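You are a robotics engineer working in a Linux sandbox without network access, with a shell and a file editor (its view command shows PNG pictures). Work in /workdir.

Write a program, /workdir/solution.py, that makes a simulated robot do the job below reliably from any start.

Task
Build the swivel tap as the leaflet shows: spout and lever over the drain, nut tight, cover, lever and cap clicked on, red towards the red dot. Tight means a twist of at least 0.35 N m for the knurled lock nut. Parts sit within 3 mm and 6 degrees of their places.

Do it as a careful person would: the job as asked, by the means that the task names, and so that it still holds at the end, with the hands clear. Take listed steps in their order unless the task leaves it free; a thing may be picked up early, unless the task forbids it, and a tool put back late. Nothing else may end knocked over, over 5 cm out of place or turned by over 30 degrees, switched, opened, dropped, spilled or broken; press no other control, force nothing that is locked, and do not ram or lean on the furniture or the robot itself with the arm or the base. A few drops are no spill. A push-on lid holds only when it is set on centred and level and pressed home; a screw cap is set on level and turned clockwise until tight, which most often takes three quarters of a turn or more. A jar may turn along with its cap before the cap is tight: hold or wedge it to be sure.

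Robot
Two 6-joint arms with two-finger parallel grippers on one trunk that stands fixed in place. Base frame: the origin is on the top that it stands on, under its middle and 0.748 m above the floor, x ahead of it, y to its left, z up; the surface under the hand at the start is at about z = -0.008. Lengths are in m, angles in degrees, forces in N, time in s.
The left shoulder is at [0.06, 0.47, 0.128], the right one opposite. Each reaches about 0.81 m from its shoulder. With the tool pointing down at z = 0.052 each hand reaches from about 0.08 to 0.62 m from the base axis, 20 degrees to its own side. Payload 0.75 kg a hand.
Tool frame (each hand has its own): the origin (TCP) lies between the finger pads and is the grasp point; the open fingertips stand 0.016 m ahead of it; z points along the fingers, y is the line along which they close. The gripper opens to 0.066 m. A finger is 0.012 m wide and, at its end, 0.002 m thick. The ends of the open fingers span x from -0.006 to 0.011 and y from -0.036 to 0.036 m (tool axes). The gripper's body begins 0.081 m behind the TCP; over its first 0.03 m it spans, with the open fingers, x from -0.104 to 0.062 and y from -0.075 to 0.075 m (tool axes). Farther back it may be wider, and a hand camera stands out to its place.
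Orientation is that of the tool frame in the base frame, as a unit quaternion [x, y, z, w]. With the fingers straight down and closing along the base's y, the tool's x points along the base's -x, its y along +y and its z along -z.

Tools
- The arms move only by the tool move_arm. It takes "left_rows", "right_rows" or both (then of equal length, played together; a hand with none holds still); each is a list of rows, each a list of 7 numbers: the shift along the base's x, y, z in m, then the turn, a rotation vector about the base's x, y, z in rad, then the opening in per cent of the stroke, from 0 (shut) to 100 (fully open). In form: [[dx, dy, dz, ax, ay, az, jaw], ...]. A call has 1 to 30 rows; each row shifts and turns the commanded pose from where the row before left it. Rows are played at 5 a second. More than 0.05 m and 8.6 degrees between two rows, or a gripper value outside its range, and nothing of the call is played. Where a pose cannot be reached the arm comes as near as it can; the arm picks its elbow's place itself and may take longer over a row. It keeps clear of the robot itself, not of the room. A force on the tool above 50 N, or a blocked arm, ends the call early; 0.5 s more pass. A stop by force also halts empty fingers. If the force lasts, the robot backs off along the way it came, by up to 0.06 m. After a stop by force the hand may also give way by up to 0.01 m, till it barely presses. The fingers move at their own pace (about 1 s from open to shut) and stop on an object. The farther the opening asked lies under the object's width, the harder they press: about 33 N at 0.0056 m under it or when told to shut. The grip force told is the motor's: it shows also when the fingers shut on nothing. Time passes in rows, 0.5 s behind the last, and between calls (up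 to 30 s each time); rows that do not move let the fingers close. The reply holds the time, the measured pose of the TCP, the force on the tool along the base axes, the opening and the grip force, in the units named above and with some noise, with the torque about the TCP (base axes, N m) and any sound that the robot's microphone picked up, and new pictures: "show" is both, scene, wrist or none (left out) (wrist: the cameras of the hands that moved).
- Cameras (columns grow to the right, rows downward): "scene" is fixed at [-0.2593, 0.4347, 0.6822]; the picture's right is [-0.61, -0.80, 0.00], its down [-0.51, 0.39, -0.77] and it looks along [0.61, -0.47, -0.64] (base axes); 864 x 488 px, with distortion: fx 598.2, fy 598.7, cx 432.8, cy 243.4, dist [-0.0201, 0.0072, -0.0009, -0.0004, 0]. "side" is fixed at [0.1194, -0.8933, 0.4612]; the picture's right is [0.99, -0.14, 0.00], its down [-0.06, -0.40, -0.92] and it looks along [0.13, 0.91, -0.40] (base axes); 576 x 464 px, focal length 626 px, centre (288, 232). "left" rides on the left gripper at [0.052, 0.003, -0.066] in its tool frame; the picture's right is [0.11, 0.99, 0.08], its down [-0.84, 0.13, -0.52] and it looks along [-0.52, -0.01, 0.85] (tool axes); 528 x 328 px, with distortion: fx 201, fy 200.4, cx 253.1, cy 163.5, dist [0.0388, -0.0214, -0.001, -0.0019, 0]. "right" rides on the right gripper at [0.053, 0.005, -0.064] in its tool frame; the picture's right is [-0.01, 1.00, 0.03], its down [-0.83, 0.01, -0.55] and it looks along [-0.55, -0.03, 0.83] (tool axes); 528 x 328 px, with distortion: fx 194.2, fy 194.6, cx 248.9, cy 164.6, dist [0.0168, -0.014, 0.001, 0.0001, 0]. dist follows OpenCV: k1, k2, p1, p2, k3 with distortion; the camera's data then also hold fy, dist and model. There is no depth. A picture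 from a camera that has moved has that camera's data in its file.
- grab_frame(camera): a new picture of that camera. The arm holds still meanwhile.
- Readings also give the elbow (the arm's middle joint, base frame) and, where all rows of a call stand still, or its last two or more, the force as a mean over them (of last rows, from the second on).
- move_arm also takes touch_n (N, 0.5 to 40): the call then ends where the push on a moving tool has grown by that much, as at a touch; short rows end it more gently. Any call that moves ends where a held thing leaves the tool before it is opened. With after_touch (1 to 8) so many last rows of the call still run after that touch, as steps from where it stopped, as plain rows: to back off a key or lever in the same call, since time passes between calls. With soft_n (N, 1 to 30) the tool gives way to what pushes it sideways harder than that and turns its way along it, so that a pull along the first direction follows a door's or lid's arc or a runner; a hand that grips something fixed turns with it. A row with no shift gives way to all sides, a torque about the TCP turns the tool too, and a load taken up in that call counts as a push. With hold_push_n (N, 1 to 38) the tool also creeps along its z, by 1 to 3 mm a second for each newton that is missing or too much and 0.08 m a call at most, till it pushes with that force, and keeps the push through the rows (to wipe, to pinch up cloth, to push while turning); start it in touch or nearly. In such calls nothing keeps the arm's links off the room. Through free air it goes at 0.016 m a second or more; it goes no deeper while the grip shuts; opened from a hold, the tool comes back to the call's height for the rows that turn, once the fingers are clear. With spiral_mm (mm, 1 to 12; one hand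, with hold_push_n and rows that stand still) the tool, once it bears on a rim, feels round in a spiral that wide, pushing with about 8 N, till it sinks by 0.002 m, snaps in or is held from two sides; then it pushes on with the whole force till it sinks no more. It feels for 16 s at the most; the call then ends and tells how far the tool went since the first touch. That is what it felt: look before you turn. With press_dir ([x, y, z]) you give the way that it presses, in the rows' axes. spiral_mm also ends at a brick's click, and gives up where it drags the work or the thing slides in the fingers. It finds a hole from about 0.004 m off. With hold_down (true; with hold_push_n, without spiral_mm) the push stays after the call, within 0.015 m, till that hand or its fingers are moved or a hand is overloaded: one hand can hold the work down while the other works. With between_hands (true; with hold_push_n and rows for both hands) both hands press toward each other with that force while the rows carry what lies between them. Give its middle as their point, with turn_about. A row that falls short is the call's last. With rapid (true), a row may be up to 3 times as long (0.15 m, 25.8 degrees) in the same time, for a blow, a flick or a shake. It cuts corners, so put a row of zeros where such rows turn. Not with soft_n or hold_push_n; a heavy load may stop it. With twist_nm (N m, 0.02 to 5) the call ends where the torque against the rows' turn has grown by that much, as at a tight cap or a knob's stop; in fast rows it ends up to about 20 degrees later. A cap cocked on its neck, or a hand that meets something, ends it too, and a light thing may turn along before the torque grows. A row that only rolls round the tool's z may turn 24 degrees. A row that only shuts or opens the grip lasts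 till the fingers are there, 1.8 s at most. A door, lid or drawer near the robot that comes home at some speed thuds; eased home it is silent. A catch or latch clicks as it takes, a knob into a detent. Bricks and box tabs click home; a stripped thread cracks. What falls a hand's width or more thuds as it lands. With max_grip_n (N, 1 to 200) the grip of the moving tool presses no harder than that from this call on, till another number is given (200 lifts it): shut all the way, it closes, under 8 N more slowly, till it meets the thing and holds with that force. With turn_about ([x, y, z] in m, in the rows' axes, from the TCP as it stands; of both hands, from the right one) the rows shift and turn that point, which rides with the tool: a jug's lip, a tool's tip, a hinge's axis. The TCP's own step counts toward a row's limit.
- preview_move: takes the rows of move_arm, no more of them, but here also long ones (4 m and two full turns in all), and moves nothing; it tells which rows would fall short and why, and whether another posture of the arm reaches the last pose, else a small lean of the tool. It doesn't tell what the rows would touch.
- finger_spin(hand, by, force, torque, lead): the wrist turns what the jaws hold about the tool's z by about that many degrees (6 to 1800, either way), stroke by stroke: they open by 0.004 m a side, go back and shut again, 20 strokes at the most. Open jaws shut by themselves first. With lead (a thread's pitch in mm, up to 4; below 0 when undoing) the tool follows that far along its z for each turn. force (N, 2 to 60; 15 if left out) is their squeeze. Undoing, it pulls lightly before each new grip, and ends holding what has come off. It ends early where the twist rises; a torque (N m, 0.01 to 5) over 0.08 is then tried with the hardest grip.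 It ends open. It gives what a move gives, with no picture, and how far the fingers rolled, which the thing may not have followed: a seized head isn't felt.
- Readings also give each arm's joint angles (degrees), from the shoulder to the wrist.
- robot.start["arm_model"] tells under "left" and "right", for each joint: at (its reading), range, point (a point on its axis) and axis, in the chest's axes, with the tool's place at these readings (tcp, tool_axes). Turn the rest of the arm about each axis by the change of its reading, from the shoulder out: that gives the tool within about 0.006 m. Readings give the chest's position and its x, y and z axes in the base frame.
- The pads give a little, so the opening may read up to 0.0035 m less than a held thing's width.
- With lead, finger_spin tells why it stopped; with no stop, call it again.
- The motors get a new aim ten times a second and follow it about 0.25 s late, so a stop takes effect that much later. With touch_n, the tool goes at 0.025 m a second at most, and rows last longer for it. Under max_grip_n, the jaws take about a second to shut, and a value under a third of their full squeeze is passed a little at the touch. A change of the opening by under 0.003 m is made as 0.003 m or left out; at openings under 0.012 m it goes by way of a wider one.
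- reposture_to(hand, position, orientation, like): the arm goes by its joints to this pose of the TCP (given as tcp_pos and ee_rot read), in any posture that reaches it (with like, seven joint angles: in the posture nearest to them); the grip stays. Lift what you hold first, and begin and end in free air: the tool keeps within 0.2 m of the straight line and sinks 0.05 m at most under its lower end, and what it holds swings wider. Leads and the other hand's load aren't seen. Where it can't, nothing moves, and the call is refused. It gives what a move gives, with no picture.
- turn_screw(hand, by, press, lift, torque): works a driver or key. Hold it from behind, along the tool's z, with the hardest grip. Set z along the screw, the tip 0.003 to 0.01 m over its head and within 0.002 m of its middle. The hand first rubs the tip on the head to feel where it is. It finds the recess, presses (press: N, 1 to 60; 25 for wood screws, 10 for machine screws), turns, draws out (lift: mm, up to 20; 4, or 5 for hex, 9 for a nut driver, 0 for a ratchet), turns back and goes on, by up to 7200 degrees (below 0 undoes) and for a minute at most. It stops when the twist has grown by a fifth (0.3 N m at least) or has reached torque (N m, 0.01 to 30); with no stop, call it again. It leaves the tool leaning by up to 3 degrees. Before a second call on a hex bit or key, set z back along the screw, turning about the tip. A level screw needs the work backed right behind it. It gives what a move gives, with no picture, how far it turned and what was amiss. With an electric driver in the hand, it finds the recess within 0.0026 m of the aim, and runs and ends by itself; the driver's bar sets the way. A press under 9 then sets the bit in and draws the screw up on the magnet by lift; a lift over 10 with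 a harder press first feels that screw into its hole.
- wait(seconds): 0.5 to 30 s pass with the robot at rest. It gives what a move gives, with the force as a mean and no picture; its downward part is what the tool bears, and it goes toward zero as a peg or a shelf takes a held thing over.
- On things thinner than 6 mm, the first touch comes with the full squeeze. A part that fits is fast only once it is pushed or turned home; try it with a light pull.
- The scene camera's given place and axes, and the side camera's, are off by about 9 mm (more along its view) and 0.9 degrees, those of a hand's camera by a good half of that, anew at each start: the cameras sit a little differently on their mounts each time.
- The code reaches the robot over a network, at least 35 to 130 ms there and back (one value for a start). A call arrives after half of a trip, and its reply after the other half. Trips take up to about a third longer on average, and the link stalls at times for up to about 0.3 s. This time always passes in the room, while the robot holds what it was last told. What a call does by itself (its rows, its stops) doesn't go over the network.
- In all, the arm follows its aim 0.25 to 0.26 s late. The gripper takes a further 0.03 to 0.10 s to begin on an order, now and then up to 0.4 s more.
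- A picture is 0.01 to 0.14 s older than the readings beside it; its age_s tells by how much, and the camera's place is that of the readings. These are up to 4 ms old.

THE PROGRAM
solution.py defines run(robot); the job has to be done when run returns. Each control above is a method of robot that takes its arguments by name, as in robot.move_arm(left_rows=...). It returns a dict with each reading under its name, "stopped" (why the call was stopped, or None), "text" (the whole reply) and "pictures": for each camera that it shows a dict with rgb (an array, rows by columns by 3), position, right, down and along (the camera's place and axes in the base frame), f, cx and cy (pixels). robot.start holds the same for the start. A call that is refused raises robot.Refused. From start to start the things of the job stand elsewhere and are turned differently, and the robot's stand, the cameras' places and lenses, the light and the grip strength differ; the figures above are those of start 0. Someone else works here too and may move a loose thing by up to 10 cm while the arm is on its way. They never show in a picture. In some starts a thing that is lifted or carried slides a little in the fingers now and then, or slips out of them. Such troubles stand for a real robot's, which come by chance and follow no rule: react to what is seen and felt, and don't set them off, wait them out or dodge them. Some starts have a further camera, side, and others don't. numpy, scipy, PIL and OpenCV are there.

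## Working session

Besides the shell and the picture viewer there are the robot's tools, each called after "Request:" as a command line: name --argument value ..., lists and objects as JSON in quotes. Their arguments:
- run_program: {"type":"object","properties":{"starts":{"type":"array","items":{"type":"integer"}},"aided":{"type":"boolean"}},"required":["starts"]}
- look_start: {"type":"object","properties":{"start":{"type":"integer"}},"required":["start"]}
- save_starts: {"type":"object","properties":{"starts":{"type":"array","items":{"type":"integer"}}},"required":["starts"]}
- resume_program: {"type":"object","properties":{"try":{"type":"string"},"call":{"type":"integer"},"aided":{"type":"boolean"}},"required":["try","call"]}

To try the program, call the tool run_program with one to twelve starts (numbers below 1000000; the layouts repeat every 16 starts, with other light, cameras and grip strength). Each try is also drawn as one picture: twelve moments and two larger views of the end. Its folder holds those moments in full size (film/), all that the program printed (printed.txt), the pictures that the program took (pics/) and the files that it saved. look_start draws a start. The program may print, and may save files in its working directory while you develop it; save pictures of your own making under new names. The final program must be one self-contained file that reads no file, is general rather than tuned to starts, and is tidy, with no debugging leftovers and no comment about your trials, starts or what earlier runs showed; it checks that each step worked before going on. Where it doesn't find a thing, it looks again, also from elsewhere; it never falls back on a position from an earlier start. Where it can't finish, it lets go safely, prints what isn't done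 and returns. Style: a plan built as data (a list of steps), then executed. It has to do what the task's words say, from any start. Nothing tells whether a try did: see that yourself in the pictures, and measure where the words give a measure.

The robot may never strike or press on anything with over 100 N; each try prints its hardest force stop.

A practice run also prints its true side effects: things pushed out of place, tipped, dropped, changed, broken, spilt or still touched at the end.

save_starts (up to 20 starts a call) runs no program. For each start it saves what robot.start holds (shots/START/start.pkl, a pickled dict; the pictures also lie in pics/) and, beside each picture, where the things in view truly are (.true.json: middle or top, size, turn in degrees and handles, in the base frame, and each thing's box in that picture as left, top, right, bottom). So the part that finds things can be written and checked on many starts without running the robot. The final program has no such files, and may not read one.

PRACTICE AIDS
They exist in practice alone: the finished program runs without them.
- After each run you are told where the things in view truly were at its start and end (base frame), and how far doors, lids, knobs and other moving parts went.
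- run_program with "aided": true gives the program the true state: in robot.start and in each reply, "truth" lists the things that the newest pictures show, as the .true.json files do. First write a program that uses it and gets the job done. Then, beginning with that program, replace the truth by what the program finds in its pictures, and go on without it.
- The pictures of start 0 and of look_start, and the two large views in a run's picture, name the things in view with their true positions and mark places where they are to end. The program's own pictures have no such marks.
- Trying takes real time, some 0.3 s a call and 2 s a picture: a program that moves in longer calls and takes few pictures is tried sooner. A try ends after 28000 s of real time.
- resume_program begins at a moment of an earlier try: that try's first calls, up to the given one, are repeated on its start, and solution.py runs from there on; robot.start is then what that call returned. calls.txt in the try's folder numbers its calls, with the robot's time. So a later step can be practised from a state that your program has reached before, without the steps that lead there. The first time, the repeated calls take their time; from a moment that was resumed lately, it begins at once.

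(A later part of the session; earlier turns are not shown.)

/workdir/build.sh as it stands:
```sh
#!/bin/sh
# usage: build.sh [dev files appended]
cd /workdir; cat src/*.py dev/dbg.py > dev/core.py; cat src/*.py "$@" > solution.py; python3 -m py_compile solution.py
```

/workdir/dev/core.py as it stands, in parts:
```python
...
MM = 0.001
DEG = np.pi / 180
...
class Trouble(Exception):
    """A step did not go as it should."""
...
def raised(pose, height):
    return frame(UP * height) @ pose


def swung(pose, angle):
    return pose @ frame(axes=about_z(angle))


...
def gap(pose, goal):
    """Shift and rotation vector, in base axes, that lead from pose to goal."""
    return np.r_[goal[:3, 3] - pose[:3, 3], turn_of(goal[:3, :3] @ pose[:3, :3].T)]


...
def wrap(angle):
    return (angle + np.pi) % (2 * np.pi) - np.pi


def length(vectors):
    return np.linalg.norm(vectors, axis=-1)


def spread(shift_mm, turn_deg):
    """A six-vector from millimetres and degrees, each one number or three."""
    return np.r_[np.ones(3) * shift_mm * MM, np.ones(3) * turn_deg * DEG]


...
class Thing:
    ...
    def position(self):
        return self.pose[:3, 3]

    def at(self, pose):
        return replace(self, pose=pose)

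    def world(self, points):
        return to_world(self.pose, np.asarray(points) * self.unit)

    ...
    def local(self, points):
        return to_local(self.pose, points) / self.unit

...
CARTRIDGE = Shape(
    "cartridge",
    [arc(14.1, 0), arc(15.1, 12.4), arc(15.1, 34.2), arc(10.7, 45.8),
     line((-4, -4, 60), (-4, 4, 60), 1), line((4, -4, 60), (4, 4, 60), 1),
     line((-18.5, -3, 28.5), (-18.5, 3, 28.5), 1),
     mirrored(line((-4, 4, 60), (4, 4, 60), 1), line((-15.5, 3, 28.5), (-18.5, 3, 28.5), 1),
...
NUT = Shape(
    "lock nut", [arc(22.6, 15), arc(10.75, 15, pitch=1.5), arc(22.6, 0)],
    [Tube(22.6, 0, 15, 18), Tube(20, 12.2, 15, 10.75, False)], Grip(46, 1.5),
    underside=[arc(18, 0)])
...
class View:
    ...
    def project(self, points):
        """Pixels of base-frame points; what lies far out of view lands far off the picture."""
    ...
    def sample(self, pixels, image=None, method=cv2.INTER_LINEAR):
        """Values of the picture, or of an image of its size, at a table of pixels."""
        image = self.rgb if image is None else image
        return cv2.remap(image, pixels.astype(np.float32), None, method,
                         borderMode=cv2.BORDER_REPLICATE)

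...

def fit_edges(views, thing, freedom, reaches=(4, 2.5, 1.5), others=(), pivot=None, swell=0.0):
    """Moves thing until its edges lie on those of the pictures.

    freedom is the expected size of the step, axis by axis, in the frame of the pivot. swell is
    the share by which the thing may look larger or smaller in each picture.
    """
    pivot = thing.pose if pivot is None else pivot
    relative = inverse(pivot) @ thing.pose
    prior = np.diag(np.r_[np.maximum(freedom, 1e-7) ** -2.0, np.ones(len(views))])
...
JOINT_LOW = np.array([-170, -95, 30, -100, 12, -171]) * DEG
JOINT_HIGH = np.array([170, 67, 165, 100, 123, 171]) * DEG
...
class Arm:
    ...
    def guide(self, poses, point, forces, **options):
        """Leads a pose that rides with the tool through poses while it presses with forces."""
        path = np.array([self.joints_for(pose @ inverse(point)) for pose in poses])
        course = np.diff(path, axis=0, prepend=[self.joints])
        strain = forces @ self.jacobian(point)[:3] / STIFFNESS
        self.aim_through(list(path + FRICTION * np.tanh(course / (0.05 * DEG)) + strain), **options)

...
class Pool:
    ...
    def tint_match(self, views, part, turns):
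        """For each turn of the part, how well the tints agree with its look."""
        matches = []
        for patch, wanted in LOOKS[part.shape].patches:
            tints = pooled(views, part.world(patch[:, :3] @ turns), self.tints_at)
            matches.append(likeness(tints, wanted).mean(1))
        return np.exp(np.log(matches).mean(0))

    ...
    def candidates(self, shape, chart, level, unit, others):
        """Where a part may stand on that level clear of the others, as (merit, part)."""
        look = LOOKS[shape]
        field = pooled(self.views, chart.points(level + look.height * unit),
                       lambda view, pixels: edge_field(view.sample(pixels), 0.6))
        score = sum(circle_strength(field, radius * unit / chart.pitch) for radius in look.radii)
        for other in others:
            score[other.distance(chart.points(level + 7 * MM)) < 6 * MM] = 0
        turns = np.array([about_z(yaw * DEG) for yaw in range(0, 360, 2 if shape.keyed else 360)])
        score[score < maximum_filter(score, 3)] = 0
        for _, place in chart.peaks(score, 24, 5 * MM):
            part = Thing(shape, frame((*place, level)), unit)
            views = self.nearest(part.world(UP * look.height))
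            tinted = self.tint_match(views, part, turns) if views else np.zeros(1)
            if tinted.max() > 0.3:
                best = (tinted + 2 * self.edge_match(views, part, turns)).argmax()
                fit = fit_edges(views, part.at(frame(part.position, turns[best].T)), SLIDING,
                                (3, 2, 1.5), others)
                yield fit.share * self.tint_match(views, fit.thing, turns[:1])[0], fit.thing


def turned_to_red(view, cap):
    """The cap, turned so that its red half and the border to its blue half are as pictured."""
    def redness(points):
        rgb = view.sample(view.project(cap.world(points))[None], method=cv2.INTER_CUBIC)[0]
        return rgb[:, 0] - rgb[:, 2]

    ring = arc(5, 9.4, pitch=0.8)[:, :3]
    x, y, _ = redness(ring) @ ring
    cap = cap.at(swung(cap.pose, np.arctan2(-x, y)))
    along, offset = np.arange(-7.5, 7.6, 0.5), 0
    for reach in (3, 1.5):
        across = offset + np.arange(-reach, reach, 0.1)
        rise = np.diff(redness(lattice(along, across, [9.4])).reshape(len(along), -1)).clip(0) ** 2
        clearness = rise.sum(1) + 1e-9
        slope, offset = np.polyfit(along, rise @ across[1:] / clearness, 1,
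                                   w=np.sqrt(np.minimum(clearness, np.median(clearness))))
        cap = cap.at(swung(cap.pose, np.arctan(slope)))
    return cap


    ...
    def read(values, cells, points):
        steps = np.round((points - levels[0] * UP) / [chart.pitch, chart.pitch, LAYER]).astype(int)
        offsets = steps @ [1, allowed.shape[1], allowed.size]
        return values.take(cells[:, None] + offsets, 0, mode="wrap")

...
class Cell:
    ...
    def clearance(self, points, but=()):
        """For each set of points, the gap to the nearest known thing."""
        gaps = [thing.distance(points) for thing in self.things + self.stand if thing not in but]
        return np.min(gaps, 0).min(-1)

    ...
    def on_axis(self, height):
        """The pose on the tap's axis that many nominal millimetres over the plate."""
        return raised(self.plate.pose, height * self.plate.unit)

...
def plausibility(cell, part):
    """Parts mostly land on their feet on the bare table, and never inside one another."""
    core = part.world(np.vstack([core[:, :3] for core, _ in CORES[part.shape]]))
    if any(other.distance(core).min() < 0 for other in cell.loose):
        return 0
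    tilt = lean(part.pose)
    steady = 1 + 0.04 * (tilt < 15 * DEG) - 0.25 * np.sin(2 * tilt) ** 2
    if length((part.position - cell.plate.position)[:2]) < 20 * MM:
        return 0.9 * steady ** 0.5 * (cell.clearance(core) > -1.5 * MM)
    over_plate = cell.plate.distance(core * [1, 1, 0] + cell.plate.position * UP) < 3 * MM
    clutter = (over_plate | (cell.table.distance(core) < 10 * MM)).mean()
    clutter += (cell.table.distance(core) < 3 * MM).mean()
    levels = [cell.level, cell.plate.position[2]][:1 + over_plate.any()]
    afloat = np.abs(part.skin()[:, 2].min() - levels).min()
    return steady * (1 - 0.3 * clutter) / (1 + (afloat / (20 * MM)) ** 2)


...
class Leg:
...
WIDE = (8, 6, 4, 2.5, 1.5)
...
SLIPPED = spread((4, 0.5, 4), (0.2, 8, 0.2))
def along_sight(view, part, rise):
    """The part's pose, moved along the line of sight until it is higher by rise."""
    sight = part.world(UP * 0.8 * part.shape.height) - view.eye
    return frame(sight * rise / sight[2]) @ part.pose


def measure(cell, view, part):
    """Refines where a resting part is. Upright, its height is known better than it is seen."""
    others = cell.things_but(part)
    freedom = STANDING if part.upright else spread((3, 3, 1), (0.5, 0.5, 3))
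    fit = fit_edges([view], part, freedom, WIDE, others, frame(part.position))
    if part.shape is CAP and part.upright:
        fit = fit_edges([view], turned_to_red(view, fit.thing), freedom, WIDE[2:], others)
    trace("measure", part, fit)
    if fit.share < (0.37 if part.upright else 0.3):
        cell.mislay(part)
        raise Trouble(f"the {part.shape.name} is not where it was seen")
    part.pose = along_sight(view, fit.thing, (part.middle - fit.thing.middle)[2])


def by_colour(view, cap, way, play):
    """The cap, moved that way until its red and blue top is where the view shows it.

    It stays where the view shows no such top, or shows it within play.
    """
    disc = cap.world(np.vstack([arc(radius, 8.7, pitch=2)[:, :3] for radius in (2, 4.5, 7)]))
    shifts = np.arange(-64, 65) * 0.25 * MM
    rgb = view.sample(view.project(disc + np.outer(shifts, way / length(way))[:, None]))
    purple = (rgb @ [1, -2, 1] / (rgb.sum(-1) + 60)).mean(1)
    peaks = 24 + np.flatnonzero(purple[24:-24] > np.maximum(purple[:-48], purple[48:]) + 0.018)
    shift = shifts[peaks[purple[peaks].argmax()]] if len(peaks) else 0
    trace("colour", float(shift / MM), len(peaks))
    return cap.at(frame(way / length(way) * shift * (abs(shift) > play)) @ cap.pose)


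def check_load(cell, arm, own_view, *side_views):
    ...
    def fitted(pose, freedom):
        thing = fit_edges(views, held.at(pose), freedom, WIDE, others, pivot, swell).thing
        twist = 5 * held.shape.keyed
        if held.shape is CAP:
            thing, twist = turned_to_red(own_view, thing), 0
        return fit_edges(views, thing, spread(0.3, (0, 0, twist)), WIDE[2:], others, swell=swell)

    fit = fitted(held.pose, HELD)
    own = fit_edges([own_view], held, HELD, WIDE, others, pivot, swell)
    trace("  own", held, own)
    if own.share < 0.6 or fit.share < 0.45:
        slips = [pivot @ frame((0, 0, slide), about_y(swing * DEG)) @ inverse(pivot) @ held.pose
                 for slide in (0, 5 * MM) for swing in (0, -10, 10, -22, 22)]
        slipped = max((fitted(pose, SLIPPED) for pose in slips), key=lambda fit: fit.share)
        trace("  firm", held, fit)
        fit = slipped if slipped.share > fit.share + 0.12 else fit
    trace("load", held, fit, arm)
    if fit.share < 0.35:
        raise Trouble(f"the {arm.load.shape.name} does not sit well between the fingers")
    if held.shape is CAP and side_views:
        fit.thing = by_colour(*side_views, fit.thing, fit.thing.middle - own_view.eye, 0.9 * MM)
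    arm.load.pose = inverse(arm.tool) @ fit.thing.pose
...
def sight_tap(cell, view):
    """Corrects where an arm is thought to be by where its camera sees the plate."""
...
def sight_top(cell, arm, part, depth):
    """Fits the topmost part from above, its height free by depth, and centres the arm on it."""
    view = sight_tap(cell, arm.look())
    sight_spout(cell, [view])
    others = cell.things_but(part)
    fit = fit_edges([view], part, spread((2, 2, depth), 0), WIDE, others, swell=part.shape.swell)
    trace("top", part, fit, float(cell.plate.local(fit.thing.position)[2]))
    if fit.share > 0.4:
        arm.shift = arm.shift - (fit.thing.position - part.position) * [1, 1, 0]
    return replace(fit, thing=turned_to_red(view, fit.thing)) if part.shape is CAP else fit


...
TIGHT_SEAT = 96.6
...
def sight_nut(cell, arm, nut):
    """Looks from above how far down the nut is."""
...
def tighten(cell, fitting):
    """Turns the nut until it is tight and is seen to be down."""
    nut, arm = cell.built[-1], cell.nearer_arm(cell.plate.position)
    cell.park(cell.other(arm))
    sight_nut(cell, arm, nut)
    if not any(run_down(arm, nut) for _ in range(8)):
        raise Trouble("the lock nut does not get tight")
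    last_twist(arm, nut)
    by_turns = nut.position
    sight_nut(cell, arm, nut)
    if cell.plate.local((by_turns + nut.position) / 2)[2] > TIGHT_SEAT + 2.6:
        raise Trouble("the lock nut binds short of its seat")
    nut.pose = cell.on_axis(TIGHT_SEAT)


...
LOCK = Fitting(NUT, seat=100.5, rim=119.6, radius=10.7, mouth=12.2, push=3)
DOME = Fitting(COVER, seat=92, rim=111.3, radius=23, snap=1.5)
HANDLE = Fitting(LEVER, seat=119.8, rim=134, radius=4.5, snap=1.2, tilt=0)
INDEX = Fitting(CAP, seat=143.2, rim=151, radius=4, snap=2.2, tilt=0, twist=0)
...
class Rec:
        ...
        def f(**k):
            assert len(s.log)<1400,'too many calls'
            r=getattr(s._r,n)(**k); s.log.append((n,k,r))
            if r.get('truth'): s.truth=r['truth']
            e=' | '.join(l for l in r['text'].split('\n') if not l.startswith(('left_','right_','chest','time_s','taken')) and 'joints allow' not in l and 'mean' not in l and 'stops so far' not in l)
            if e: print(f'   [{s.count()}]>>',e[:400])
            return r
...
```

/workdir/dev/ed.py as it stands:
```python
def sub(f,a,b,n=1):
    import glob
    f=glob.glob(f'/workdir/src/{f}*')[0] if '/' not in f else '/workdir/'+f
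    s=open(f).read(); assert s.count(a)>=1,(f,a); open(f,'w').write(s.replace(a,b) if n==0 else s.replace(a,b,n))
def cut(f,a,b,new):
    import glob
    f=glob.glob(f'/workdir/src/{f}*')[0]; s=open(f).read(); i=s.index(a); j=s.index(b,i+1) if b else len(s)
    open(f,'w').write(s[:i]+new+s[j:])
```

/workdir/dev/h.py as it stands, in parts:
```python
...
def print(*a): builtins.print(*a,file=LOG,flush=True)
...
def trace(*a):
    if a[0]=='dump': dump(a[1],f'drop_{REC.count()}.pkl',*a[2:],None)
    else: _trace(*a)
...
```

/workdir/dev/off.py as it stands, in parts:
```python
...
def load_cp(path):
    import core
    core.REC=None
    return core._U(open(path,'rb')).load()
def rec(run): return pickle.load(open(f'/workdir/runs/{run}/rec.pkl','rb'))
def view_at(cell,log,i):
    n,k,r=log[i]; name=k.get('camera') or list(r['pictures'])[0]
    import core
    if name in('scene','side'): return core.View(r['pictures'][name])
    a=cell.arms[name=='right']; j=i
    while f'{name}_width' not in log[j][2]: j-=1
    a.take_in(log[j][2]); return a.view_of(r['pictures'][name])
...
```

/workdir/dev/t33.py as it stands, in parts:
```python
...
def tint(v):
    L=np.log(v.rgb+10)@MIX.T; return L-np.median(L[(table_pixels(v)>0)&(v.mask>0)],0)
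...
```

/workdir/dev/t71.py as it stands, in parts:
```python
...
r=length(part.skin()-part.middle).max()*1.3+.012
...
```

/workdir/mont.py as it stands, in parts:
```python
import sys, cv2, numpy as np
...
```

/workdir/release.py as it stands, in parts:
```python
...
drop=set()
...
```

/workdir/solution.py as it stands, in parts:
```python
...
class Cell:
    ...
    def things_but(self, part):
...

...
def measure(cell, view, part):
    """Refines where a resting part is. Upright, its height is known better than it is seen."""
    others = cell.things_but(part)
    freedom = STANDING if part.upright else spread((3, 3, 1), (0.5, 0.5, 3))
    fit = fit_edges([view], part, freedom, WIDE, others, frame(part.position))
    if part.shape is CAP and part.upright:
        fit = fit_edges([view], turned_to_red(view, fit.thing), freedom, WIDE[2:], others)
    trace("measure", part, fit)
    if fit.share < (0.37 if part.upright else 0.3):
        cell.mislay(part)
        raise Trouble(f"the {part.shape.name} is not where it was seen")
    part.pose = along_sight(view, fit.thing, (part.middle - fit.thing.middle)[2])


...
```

View /workdir/pics/m.png

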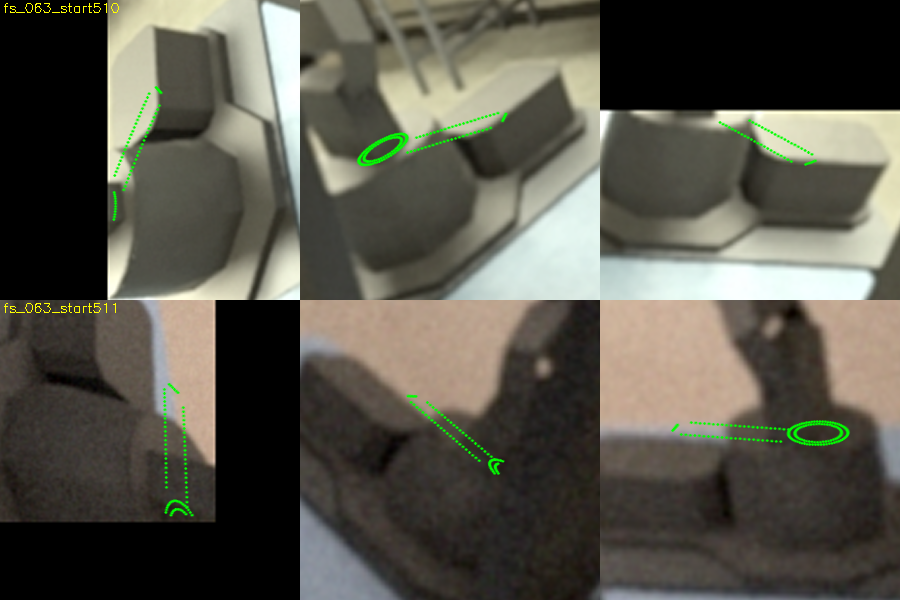

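```bash
cd /workdir/dev && cat > e81.py <<'E'
from ed import *
sub('57','''                yield fit.share * self.tint_match(views, fit.thing, turns[:1])[0], fit.thing
''','''                share = fit.matched / max(fit.shown, sum(map(len, shape.edges)))
                yield share * self.tint_match(views, fit.thing, turns[:1])[0], fit.thing
''')
sub('57','''def turned_to_red(view, cap):''','''def purple(view, points):
    """For each row of points, how far red or blue outweigh green there."""
    rgb = view.sample(view.project(points))
    return (rgb @ [1, -2, 1] / (rgb.sum(-1) + 60)).mean(1)


def lug_turns(view, cartridge):
    """The ways the cartridge may be turned: its lug where the view shows red, or else behind it."""
    ways = [cartridge.at(swung(cartridge.pose, yaw * DEG)) for yaw in range(0, 360, 6)]
    likely = purple(view, [way.world([(-17.3, -1, 26.5), (-17.3, 1, 26.5)]) for way in ways]) > 0.07
    if not likely.any():
        eyes = np.array([way.local(view.eye)[:2] for way in ways])
        likely = eyes[:, 0] > 0.2 * length(eyes)
    return ways[:1] if likely[0] else itertools.compress(ways, likely)


def turned_to_red(view, cap):''')
sub('75','''    rgb = view.sample(view.project(disc + np.outer(shifts, way / length(way))[:, None]))
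    purple = (rgb @ [1, -2, 1] / (rgb.sum(-1) + 60)).mean(1)
    peaks = 24 + np.flatnonzero(purple[24:-24] > np.maximum(purple[:-48], purple[48:]) + 0.018)
    shift = shifts[peaks[purple[peaks].argmax()]] if len(peaks) else 0
''','''    tint = purple(view, disc + np.outer(shifts, way / length(way))[:, None])
    peaks = 24 + np.flatnonzero(tint[24:-24] > np.maximum(tint[:-48], tint[48:]) + 0.018)
    shift = shifts[peaks[tint[peaks].argmax()]] if len(peaks) else 0
''')
sub('75','''    trace("measure", part, fit)
''','''    if part.shape is CARTRIDGE and part.upright:
        fit = best_fit(fit_edges([view], way, freedom, WIDE[2:], others)
                       for way in lug_turns(view, fit.thing))
    trace("measure", part, fit)
''')
sub('75','''    part.pose = along_sight(view, fit.thing, (part.middle - fit.thing.middle)[2])
''','''    twist = length(gap(part.pose, fit.thing.pose)[3:])
    part.pose = along_sight(view, fit.thing, (part.middle - fit.thing.middle)[2])
    if twist > 35 * DEG:
        raise Trouble(f"the {part.shape.name} is not turned as it seemed")
''')
sub('75','''max((fitted(pose, SLIPPED) for pose in slips), key=lambda fit: fit.share)''','''best_fit(fitted(pose, SLIPPED) for pose in slips)''')
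sub('30','''def fit_edges(views,''','''def best_fit(fits):
    return max(fits, key=lambda fit: fit.share)


def fit_edges(views,''')
sub('82','''    fit = fit_edges([view], part, spread((2, 2, depth), 0), WIDE, others, swell=part.shape.swell)
''','''    fit = best_fit(fit_edges([view], part.at(raised(part.pose, rise * MM)), spread((2, 2, depth), 0),
                             reaches, others, swell=part.shape.swell)
                   for rise in (0, -depth, depth) for reaches in (WIDE, WIDE[3:]))
''')
sub('40','''        course = np.diff(path, axis=0, prepend=[self.joints])
''','''        rolls = self.joints[5] + np.cumsum(wrap(np.diff(path[:, 5], prepend=self.joints[5])))
        path[:, 5] = rolls.clip(JOINT_LOW[5], JOINT_HIGH[5])
        course = np.diff(path, axis=0, prepend=[self.joints])
''')
sub('65','''        return 0.9 * steady ** 0.5 * (cell.clearance(core) > -1.5 * MM)
''','''        inside = part.shape is CARTRIDGE and length(cell.plate.local(part.position)[:2]) < 4
        return 0.9 * steady ** 0.5 * (inside or cell.clearance(core) > -1.5 * MM)
''')
E
PYTHONPATH=. python3 e81.py && cd .. && ./build.sh dev/dbg.py dev/h.py && cat src/58_tumbled.py && cd dev && sed -i "s/R\[::-1\]/R[::-1][:4]/" x83.py && timeout 500 python3 x83.py; python3 - <<'E'
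from off import *
log=rec('063_start500')
for i in range(246,256):
    if 'left_joint angles' in log[i][2]: print(i,log[i][2]['left_joint angles'])
print(log[0][2]['arm_model']['left']['range'])
E
```

```text
# ---------------------------------------------------------------- finding fallen parts

ROLLS = np.array([0, 20, 50, 90, 160, 180]) * DEG
LAYER = 6 * MM
# points inside each part, which show its tints whichever way it lies
CORES = {
    RING: [(arc(24, 4, pitch=12), BLACK)],
    SPOUT: [(line((-28, 0, 26), (-125, 0, 26), 12), CHROME)],
    CARTRIDGE: [(arc(5, 6), (-0.2, -0.3, 0)), (arc(5, 28), WHITE), (arc(1, 55), BRASS)],
    NUT: [(arc(19, 7.5, pitch=12), BRASS)],
    COVER: [(arc(19, 15, pitch=12), CHROME)],
    LEVER: [(arc(12, 12, pitch=12), CHROME), (line((-30, 0, 18), (-82, 0, 18), 10), CHROME)],
    CAP: [(arc(6.5, 3, pitch=5), CHROME)],
}


def postures(shape):
    """Axes for all the ways in which a part may come to rest. A long one rests on its far end."""
    if shape in (SPOUT, LEVER):
        ways = lattice(np.arange(0, 360, 3) * DEG, np.array([0, 90, -90, 180]) * DEG)
        return [about_z(yaw) @ about_y(-7 * DEG * abs(np.sin(0.85 * roll))) @ about_x(roll)
                for yaw, roll in ways]
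    rolls = ROLLS[ROLLS < 100 * DEG] if shape is RING else ROLLS
    ways = lattice(np.arange(0, 360, 12) * DEG, rolls, np.arange(3 if shape is CAP else 1) * 2.1)
    return [about_z(yaw) @ about_x(roll) @ about_z(spin) for yaw, roll, spin in ways]


def rough_poses(pool, part, chart, levels, allowed):
    """Lays the part in every posture over the allowed cells. Gives the likeliest of each kind."""
    layers = [chart.points(levels[0] + index * LAYER) for index in range(14)]
    fields = [pooled(pool.views, points, lambda view, pixels: edge_field(view.sample(pixels), 0.7))
              for points in layers]
    fields = np.float32(fields).reshape(-1, 2)
    tints = np.float32([pooled(pool.views, points, pool.tints_at) for points in layers])
    likenesses = [likeness(tints, wanted).ravel() for _, wanted in CORES[part.shape]]

    def read(values, cells, points):
        steps = np.round((points - levels[0] * UP) / [chart.pitch, chart.pitch, LAYER]).astype(int)
        offsets = steps @ [1, allowed.shape[1], allowed.size]
        return values.take(cells[:, None] + offsets, 0, mode="wrap")

    found = []
    for axes, level in itertools.product(postures(part.shape), levels):
        laid, cells = part.at(frame(axes=axes)).resting(level), np.flatnonzero(allowed)
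        tinted = np.mean([read(values, cells, laid.world(core[:, :3])).mean(1)
                          for values, (core, _) in zip(likenesses, CORES[part.shape])], 0)
        cells, tinted = cells[tinted >= 0.5 * tinted.max()], tinted[tinted >= 0.5 * tinted.max()]
        points, tangents = laid.edges(0.3 * UP)
        scores = -np.tensordot(read(fields, cells, points), doubled(tangents)) * tinted ** 0.5
        place = chart.places.reshape(-1, 2)[cells[scores.argmax()]]
        found.append((scores.max() / len(points), laid.at(frame((*place, 0)) @ laid.pose)))
    kinds = [], [], []  # standing, lying and upside down
    for _, laid in sorted(found, key=lambda each: -each[0]):
        kind = kinds[round(lean(laid.pose) / (90 * DEG))]
        if len(kind) < 10 and all(length(laid.middle - other.middle) > 8 * MM
                                  or laid.pose[:3, 2] @ other.pose[:3, 2] < 0.9 for other in kind):
            kind.append(laid)
    return sum(kinds, [])


def confirmed(views, thing, others):
    """The share of a thing's edges that the views confirm, alike for edges of all directions."""
    shown, matched = 10 * np.eye(2), np.zeros((2, 2))
    for view in views:
        own = fit_edges([view], thing, spread(0.3, 0), (2.5, 1.5), others).thing
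        _, pixels, normals = view.outline(own, others)
        if len(pixels):
            offsets, contrast = view.nearest_edges(pixels, normals, 1.5)
            ways = normals @ view.pose[:2, :2].T
            found = (np.abs(offsets) < 0.7) & (contrast > max(4, 2 * view.grain))
            shown += ways.T @ ways
            matched += ways[found].T @ ways[found]
    return np.sqrt(max(np.linalg.det(matched), 0) / np.linalg.det(shown))


def fit_fallen(pool, part, freedom, others):
    """Fits a part that may lie in any way. Gives (merit, part)."""
    views = pool.nearest(part.middle)
    if not views:
        return 0, part
    part = fit_edges(views, part, freedom, (6, 4, 3, 2, 1.5), others, frame(part.middle)).thing
    tinted = [likeness(pooled(views, part.world(core[None, :, :3]), pool.tints_at), wanted).mean()
              for core, wanted in CORES[part.shape]]
    if lean(part.pose) < 45 * DEG and (part.position[2] < 30 * MM or part.shape is CAP):
        tinted = pool.tint_match(views, part, np.eye(3)[None])
    return confirmed(views, part, others) * np.mean(tinted) ** 0.5, part


063_start511
063_start510
063_start500 lever 0.66(5) vs 0.24(81) [0.58 0.02];
061_start415
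246 [52.5, 32.5, 0.0, 61.7, -3.7, 77.3, -164.9]
247 [52.6, 32.5, 0.0, 61.6, -3.8, 77.3, -165.2]
248 [52.7, 32.5, 0.0, 61.7, -3.9, 77.1, -165.0]
249 [52.7, 32.6, 0.0, 61.6, -3.8, 77.3, -165.4]
250 [51.6, 32.1, 0.0, 62.4, -1.3, 76.6, -175.1]
251 [51.7, 32.0, 0.0, 62.7, -1.6, 76.4, -174.7]
252 [51.6, 31.9, 0.0, 62.8, -1.3, 76.5, -174.7]
253 [51.5, 32.0, 0.0, 62.4, -1.2, 77.1, -174.5]
254 [51.4, 31.8, 0.0, 62.8, -1.0, 76.7, -174.9]
[[-175.0, 175.0], [-104.0, 70.0], [0.0, 0.0], [2.0, 178.0], [-175.0, 175.0], [-105.0, 126.0], [-175.0, 175.0]]
```

```bash
cd /workdir/dev && cat t71.py | head -30; cat > x84.py <<'E'
from off import *
import core,re,os
from core import *
core.trace=lambda *a:None
from multiprocessing import Pool as MP
F={'lock nut':LOCK,'cover':DOME,'lever':HANDLE,'cap':INDEX}
def job(r):
    name=r.split('/')[-1]
    L=open(r+'/log.txt').read().split('\n'); log=rec(name)
    cps=sorted((int(f.split('_')[-1][:-4]),f) for f in glob.glob(r+'/cp_*.pkl'))
    out=[name[4:]]; first=True
    for l in L:
        m=re.match(r'\[(\d+)\] top (\D+) \[',l)
        if m:
            i=int(m[1]); c=load_cp([f for k,f in cps if k<i][-1])[0]; part=c.built[-1]
            v=sight_tap(c,view_at(c,log,i)); v=sight_tap(c,v); depth=0.2
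            if part.shape is NUT:
                depth=3
                if not first: part=part.at(c.on_axis(96.3))
                first=False
            others=c.built[:-1]+[c.plate]
            fits=[fit_edges([v], part.at(raised(part.pose, rise * MM)), spread((2, 2, depth), 0),reaches, others, swell=part.shape.swell) for rise in (0, -depth, depth) for reaches in (WIDE, WIDE[3:])]
            a,b=fits[0],best_fit(fits); d=length(a.thing.position-b.thing.position)/MM
            s=lambda f:f'{np.round((f.thing.position-part.position)/MM,1)} {f.share:.2f}'
            if part.shape is NUT: out.append('z%.1f'%c.plate.local(b.thing.position)[2])
            if d>0.8: out.append(f'<{m[2]} {s(a)} -> {s(b)}>')
    return ' '.join(out)
R=[r for r in sorted(glob.glob('../runs/053_*')+glob.glob('../runs/06[13]_*')) if os.path.exists(r+'/rec.pkl') and 'DONE find' in open(r+'/log.txt').read()]
with MP(2) as p:
    for l in p.imap(job,R[::-1]): print(l[:420],flush=True)
E
timeout 570 python3 x84.py
```

```text
from off import *
import core,sys
from core import *
print=__import__('builtins').print
cell,(shape,_,mid,close,_),*_=load_cp(sys.argv[1])
S=sightings(cell,shape,close,around(mid,0.08),[])
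for m,p in S[:6]: print(round(m,3),cell.plate.local(p.position).round(1),round(lean(p.pose)/DEG),round(plausibility(cell,p),2))
pool=Pool(close); part=Thing(shape,frame(),cell.plate.unit)
F=sorted([fit_fallen(pool,s,TUMBLED,cell.things) for s in perches(cell,part)],key=lambda e:-e[0])
for m,p in F[:6]: print(' perch',round(m,3),cell.plate.local(p.position).round(1),round(lean(p.pose)/DEG),round(plausibility(cell,p),2),round(confirmed(close,p,cell.things),2),len(pool.nearest(p.middle)))
r=length(part.skin()-part.middle).max()*1.3+.012
mont([crop(v,mid,r,[F[0][1]],others=cell.things) for v in close]+[crop(v,mid,r) for v in close],'/workdir/pics/m.png',len(close))
print('table',[round(float(cell.table.distance(p.middle[None])[0])*1e3) for m,p in S[:6]],[p.middle.round(3) for m,p in S[:1]])
start511 z100.9 <lock nut [ 0.1 -0.9  1.1] 0.61 -> [ 0.1 -0.5  0.4] 0.62> z96.2 <lock nut [ 1.9 -5.7  6.5] 0.44 -> [ 0.3 -0.6 -0.1] 0.75> z95.9 z96.1 <lock nut [ 1.7 -6.8  7.1] 0.35 -> [ 0.4 -0.6 -0.2] 0.71> z96.3 <lock nut [ 1.8 -5.1  6.8] 0.42 -> [ 0.3 -0.7  0. ] 0.76> z96.1 z96.4 <lock nut [ 2.1 -5.1  6.2] 0.41 -> [ 0.3 -0.8  0.1] 0.72> z96.0 <lock nut [ 2.3 -5.8  6.8] 0.50 -> [ 0.2 -0.6 -0.3] 0.70> z96.0 z96.1 <l
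start510 z101.3 <lock nut [0.9 0.8 1.8] 0.61 -> [0.1 0.5 0.9] 0.75> z97.5
start500
start415 z102.5 z97.6 <cover [ 0.5 -0.9 -0. ] 0.69 -> [-0.   0.2  0.2] 0.73>
start412 z100.8 z96.8
start411 z102.0 z97.2
start410 z101.2 z97.7
start409 z103.6 z98.2
start408 z100.0 z96.9
start407 z101.3 z95.6 <cover [ 0.8 -0.8 -0. ] 0.64 -> [0.2 0.2 0.2] 0.73>
start406 z101.5 z97.6
start322 z100.6 z97.6
start319 z101.3 z97.5
start318 z101.6 <lock nut [0.1 0.  0.5] 0.58 -> [0.5 0.4 1.1] 0.71> z97.4
start317 z102.9 z97.6
start316 z101.9 z97.4 <cover [ 0.4  0.8 -0. ] 0.62 -> [-0.   0.  -0.2] 0.69>
start315 z101.9 z96.8
start314 z101.2 z97.5
start313 z102.2 z97.6
```

```bash
cd /workdir/dev && cat > e82.py <<'E'
from ed import *
sub('85','''    by_turns = nut.position
    sight_nut(cell, arm, nut)
    if cell.plate.local((by_turns + nut.position) / 2)[2] > TIGHT_SEAT + 2.6:
''','''    by_turns = nut.position[2]
    sight_nut(cell, arm, nut)
    if min(by_turns, nut.position[2]) > cell.on_axis(TIGHT_SEAT + 2.6)[2, 3]:
''')
E
PYTHONPATH=. python3 e82.py; cd .. && ./build.sh dev/dbg.py dev/h.py && cd dev && timeout 300 python3 t71.py ../runs/063_start500/drop_309.pkl
```

```text
0.455 [-0.  -0.5 81.3] 0 0.92
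0.423 [ 1.6 -0.4 80.3] 2 0.92
0.415 [ 2.  -0.5 80.1] 2 0.92
0.403 [-0.   0.2 82.6] 1 0.92
0.365 [ 0.1 -0.4 68.7] 0 0.92
0.263 [-1.7 -0.4 31.3] 3 0.92
 perch 0.495 [-0.  -0.5 81.3] 0 0.92 0.66 4
 perch 0.461 [ 1.6 -0.4 80.3] 2 0.92 0.61 4
 perch 0.452 [ 2.  -0.5 80.1] 2 0.92 0.6 4
 perch 0.439 [-0.   0.2 82.6] 1 0.92 0.65 4
 perch 0.398 [ 0.1 -0.4 68.7] 0 0.92 0.49 4
 perch 0.348 [ 0.2 -7.1 72.1] 7 0.0 0.44 4
table [158, 158, 157, 158, 158, 160] [array([0.402, 0.041, 0.102])]
```

View /workdir/pics/m.png

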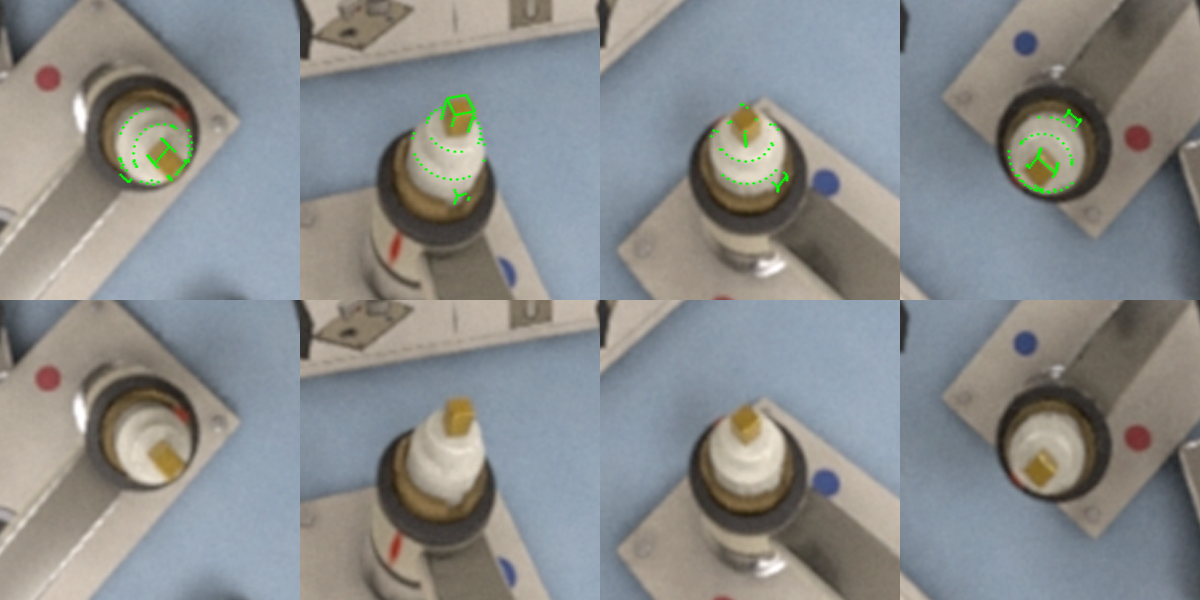

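```bash
cd /workdir && cat state.sh && ./state.sh runs/063_start500/cp_211.pkl && printf 'def after(c): lost(c,CARTRIDGE)\nLAST=7\n' >> solution.py && grep -n "^28[5-9]\|^29[0-6]" runs/063_start500/calls.txt
```

```text
#!/bin/sh
# usage: state.sh runs/NNN/cp_X.pkl  -> appends the state to solution.py
python3 -c "
import base64,zlib,sys
print('STATE=',base64.b64encode(zlib.compress(open(sys.argv[1],'rb').read())))" $1 >> /workdir/solution.py
285:285 588.1 s move_arm
286:286 588.1 s grab_frame
287:287 588.2 s grab_frame
288:288 589.7 s move_arm
289:289 591.9 s move_arm
290:290 594.5 s move_arm
291:291 596.0 s move_arm
292:292 597.0 s move_arm
293:293 598.4 s move_arm
294:294 605.0 s move_arm
295:295 606.6 s move_arm
296:296 610.2 s move_arm
```

Request:
resume_program --try "063_start500" --call 293 --aided true

```text
start 500: the program ran to its end; ended at 1168 s after 252 calls; force stops 0; side effects: none; picture: runs/064_start500/film.png
truly, at the start (base frame, m): slide ring middle [0.157, -0.034, 0.001], turned 33.0 degrees; chrome spout middle [0.234, 0.309, 0.016], turned 168.0 degrees; slide ring middle [0.319, 0.325, 0.001], turned 128.0 degrees; tap cartridge middle [0.478, 0.081, 0.025], turned 133.0 degrees; knurled lock nut middle [0.375, -0.282, 0.004], turned -115.0 degrees; dome cover middle [0.322, -0.098, 0.008], turned -18.0 degrees; tap lever middle [0.402, 0.156, 0.01], turned -36.0 degrees; index cap middle [0.139, -0.089, 0.001], turned -19.0 degrees; leaflet middle [0.658, -0.009, 0.138], turned -92.0 degrees
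truly, at the end (base frame, m): slide ring middle [0.403, 0.044, 0.088], turned -123.0 degrees; chrome spout middle [0.353, 0.046, 0.064], turned -93.0 degrees; slide ring middle [0.404, 0.044, 0.043], turned -122.0 degrees; tap cartridge middle [0.402, 0.044, 0.102], turned -95.0 degrees; knurled lock nut middle [0.403, 0.044, 0.103], turned -82.0 degrees; dome cover middle [0.322, -0.098, 0.008], turned -18.0 degrees; tap lever middle [0.402, 0.156, 0.01], turned -36.0 degrees; index cap middle [0.139, -0.089, 0.001], turned -19.0 degrees; leaflet middle [0.658, -0.009, 0.138], turned -92.0 degrees; duct tape middle [0.618, -0.499, 0.023], turned -134.0 degrees
truly, parts that move: plumbing toolbox lid turns from 0 (shut) to 105 (open) degrees: -0 at the start, -0 to -0 on the way, -0 at the end
TROUBLE 229 the cartridge is not turned as it seemed
TROUBLE 238 the cartridge is not turned as it seemed
TROUBLE 324 the lock nut is not where it was seen
calls 462 t 409
   TRUE ring z37.9, spout z42.2 a2 t2, cartridge z75.4 a0, ring z85.0 t2, nut z98.9
```

```bash
cd /workdir && grep "==\|measure\|TROUBLE\| load \|home\|close\| top \|turn " runs/064_start500/log.txt | cut -c1-165 | head -40
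```

```text
[227] close 0.496 [0.4046 0.0412 0.0785] 1.31 true-est [-1.  2.  2.] yaw 179 tilt 1
[227] == cartridge left 3.34 True -10
[229] measure cartridge [-0.7 -0.4 0.1 | -0.0 -0.1 95.2] 0.84/148 lean 0.1 true-est [-1.  3.  2.] yaw 84 tilt 1
TROUBLE 229 the cartridge is not turned as it seemed
[235] == cartridge left 4.15 True 10
[238] measure cartridge [0.3 0.1 1.0 | -0.0 -0.1 82.0] 0.77/172 lean 0.1 true-est [-1.  2.  2.] yaw 2 tilt 1
TROUBLE 238 the cartridge is not turned as it seemed
[244] == cartridge left 2.59 False 10
[247] measure cartridge [0.2 -0.2 -0.2 | 0.0 -0.0 0.9] 0.74/172 lean 0.2 true-est [-1.  2.  3.] yaw 1 tilt 1
[249] measure cartridge [-0.1 -0.1 1.4 | 0.0 -0.1 1.1] 0.77/171 lean 0.3 true-est [-1.  3.  1.] yaw -0 tilt 1
[257] closed [0.1 0.0 0.5 | 0.2 -0.3 -0.1] l w18.3 g33 F[ 3. -3. -0.]
[259] load cartridge [-0.0 -0.4 -0.0 | -0.1 -0.0 -0.9] 0.68/119 lean 0.6 true-est [-1.  2.  2.] yaw 0 tilt 1 l w18.3 g33 F[-1. -0. -2.]
[262] load cartridge [0.4 0.1 -0.5 | -0.1 -0.0 2.6] 0.70/116 lean 0.3 true-est [-1.  3.  2.] yaw -2 tilt 1 l w18.3 g33 F[-2.  2. -2.]
[267] == cartridge left 3.14 True 10
[270] measure cartridge [0.3 0.0 2.3 | 0.1 -0.1 1.4] 0.77/184 lean 0.1 true-est [1. 2. 0.] yaw -3 tilt 0
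[272] measure cartridge [0.7 -0.1 2.3 | 0.1 -0.0 0.0] 0.78/183 lean 0.2 true-est [0. 2. 0.] yaw -3 tilt 0
[276] closed [0.3 -0.1 -0.4 | -0.0 0.1 -0.2] l w26.5 g33 F[0. 1. 0.]
[278] load cartridge [1.4 -1.0 -2.4 | 0.1 -0.0 -5.9] 0.77/124 lean 0.6 true-est [1. 2. 1.] yaw -1 tilt 2 l w18.4 g33 F[ 1.  4. -3.]
[284] load cartridge [0.5 -1.1 -0.4 | -0.1 -0.2 -1.1] 0.71/283 lean 0.5 true-est [-1.  3.  2.] yaw -2 tilt 0 l w18.4 g33 F[ 9. -8.  1.]
[293] load cartridge [0.7 -5.6 0.5 | -8.3 -0.7 -1.5] 0.75/280 lean 8.7 true-est [-1.  6. -1.] yaw 1 tilt 8 l w18.4 g33 F[-7.  6. -3.]
[314] load cartridge [-0.1 -0.0 -0.0 | -0.0 0.1 -2.9] 0.58/170 lean 0.2 true-est [-1.  3.  2.] yaw 3 tilt 0 l w18.4 g33 F[2. 0. 0.]
[314] home? [0.4 0.1 -0.9 | 0.0 0.2 -2.9] False
[319] == lock nut right 3.86 True -20
[324] measure lock nut [0.0 0.0 0.0 | 0.0 0.0 0.0] 0.00/137 lean 0.0 true-est [-21.  87.   3.] yaw -0 tilt 0
TROUBLE 324 the lock nut is not where it was seen
[344] close 0.656 [ 0.3511 -0.1993 -0.0051] 0.904 true-est [2. 2. 2.] yaw -0 tilt 0
[344] == lock nut right 3.86 True -20
[347] measure lock nut [0.5 -0.5 2.0 | -0.0 -0.0 0.0] 0.93/137 lean 0.0 true-est [1. 3. 1.] yaw -0 tilt 0
[349] measure lock nut [0.9 -1.1 2.0 | -0.0 -0.0 0.0] 0.91/137 lean 0.0 true-est [2. 3. 1.] yaw -0 tilt 0
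[357] closed [-0.3 0.5 -0.7 | 0.0 0.1 0.2] r w42.1 g33 F[ 2.  2. -1.]
[359] load lock nut [-0.2 0.0 -0.4 | 0.0 -0.0 0.0] 1.00/106 lean 0.2 true-est [2. 2. 1.] yaw -0 tilt 0 r w42.1 g33 F[ 0.  1. -0.]
[365] load lock nut [0.6 0.8 -3.0 | 0.0 0.0 -0.0] 0.78/227 lean 0.3 true-est [-1.  3.  2.] yaw -0 tilt 1 r w42.0 g32 F[-4. -5. -3.]
[382] load lock nut [0.1 -0.2 -0.2 | 0.0 -0.0 -0.0] 0.68/160 lean 0.1 true-est [-1.  3.  2.] yaw -0 tilt 0 r w42.0 g32 F[ 2.  2. -0.]
[382] home? [-0.2 -0.4 -0.5 | 0.1 -0.0 -0.1] False
[392] top lock nut [0.7 -0.6 0.7 | -0.0 0.0 0.0] 0.80/112 lean 0.0 true-est [-2.  4.  1.] yaw -0 tilt 0 101
[399] turn 225 False [-0.07 -0.47  0.13] [-0.0002  0.0013 -0.0011] l w42.3 g33 F[ 4. -6.  0.]
[409] turn 226 False [-0.47 -0.45  0.12] [-0.0001  0.0011 -0.0013] l w42.1 g33 F[ 2. -1. -0.]
[421] turn 226 False [-0.42 -0.46  0.08] [-0.0001  0.0017 -0.0014] l w42.6 g33 F[-2.  2.  1.]
[432] turn 226 False [-0.02  0.17  0.12] [-0.0004  0.0004 -0.0002] l w42.8 g33 F[ 6. -7.  6.]
   [441]>> stopped in row 9 (left hand): the torque grew by the amount asked; the commanded pose is now the measured one
```

```bash
cd /workdir && python3 release.py
```

```text
long 2274 fit = best_fit(fit_edges([view], part.at(raised(pa
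2494 lines
```

```bash
cd /workdir/dev && cat > e83.py <<'E'
from ed import *
sub('82','''    others = cell.things_but(part)
    fit = best_fit(fit_edges([view], part.at(raised(part.pose, rise * MM)), spread((2, 2, depth), 0),
                             reaches, others, swell=part.shape.swell)
                   for rise in (0, -depth, depth) for reaches in (WIDE, WIDE[3:]))
''','''    others, freedom = cell.things_but(part), spread((2, 2, depth), 0)
    seeds = [part.at(raised(part.pose, rise * MM)) for rise in (0, -depth, depth)]
    fit = best_fit(fit_edges([view], seed, freedom, reaches, others, swell=part.shape.swell)
                   for seed in seeds for reaches in (WIDE, WIDE[3:]))
''')
E
PYTHONPATH=. python3 e83.py; cd .. && python3 release.py && cp solution.py release_065.py && rm -rf src_065 && cp -r src src_065
```

```text
2494 lines
```

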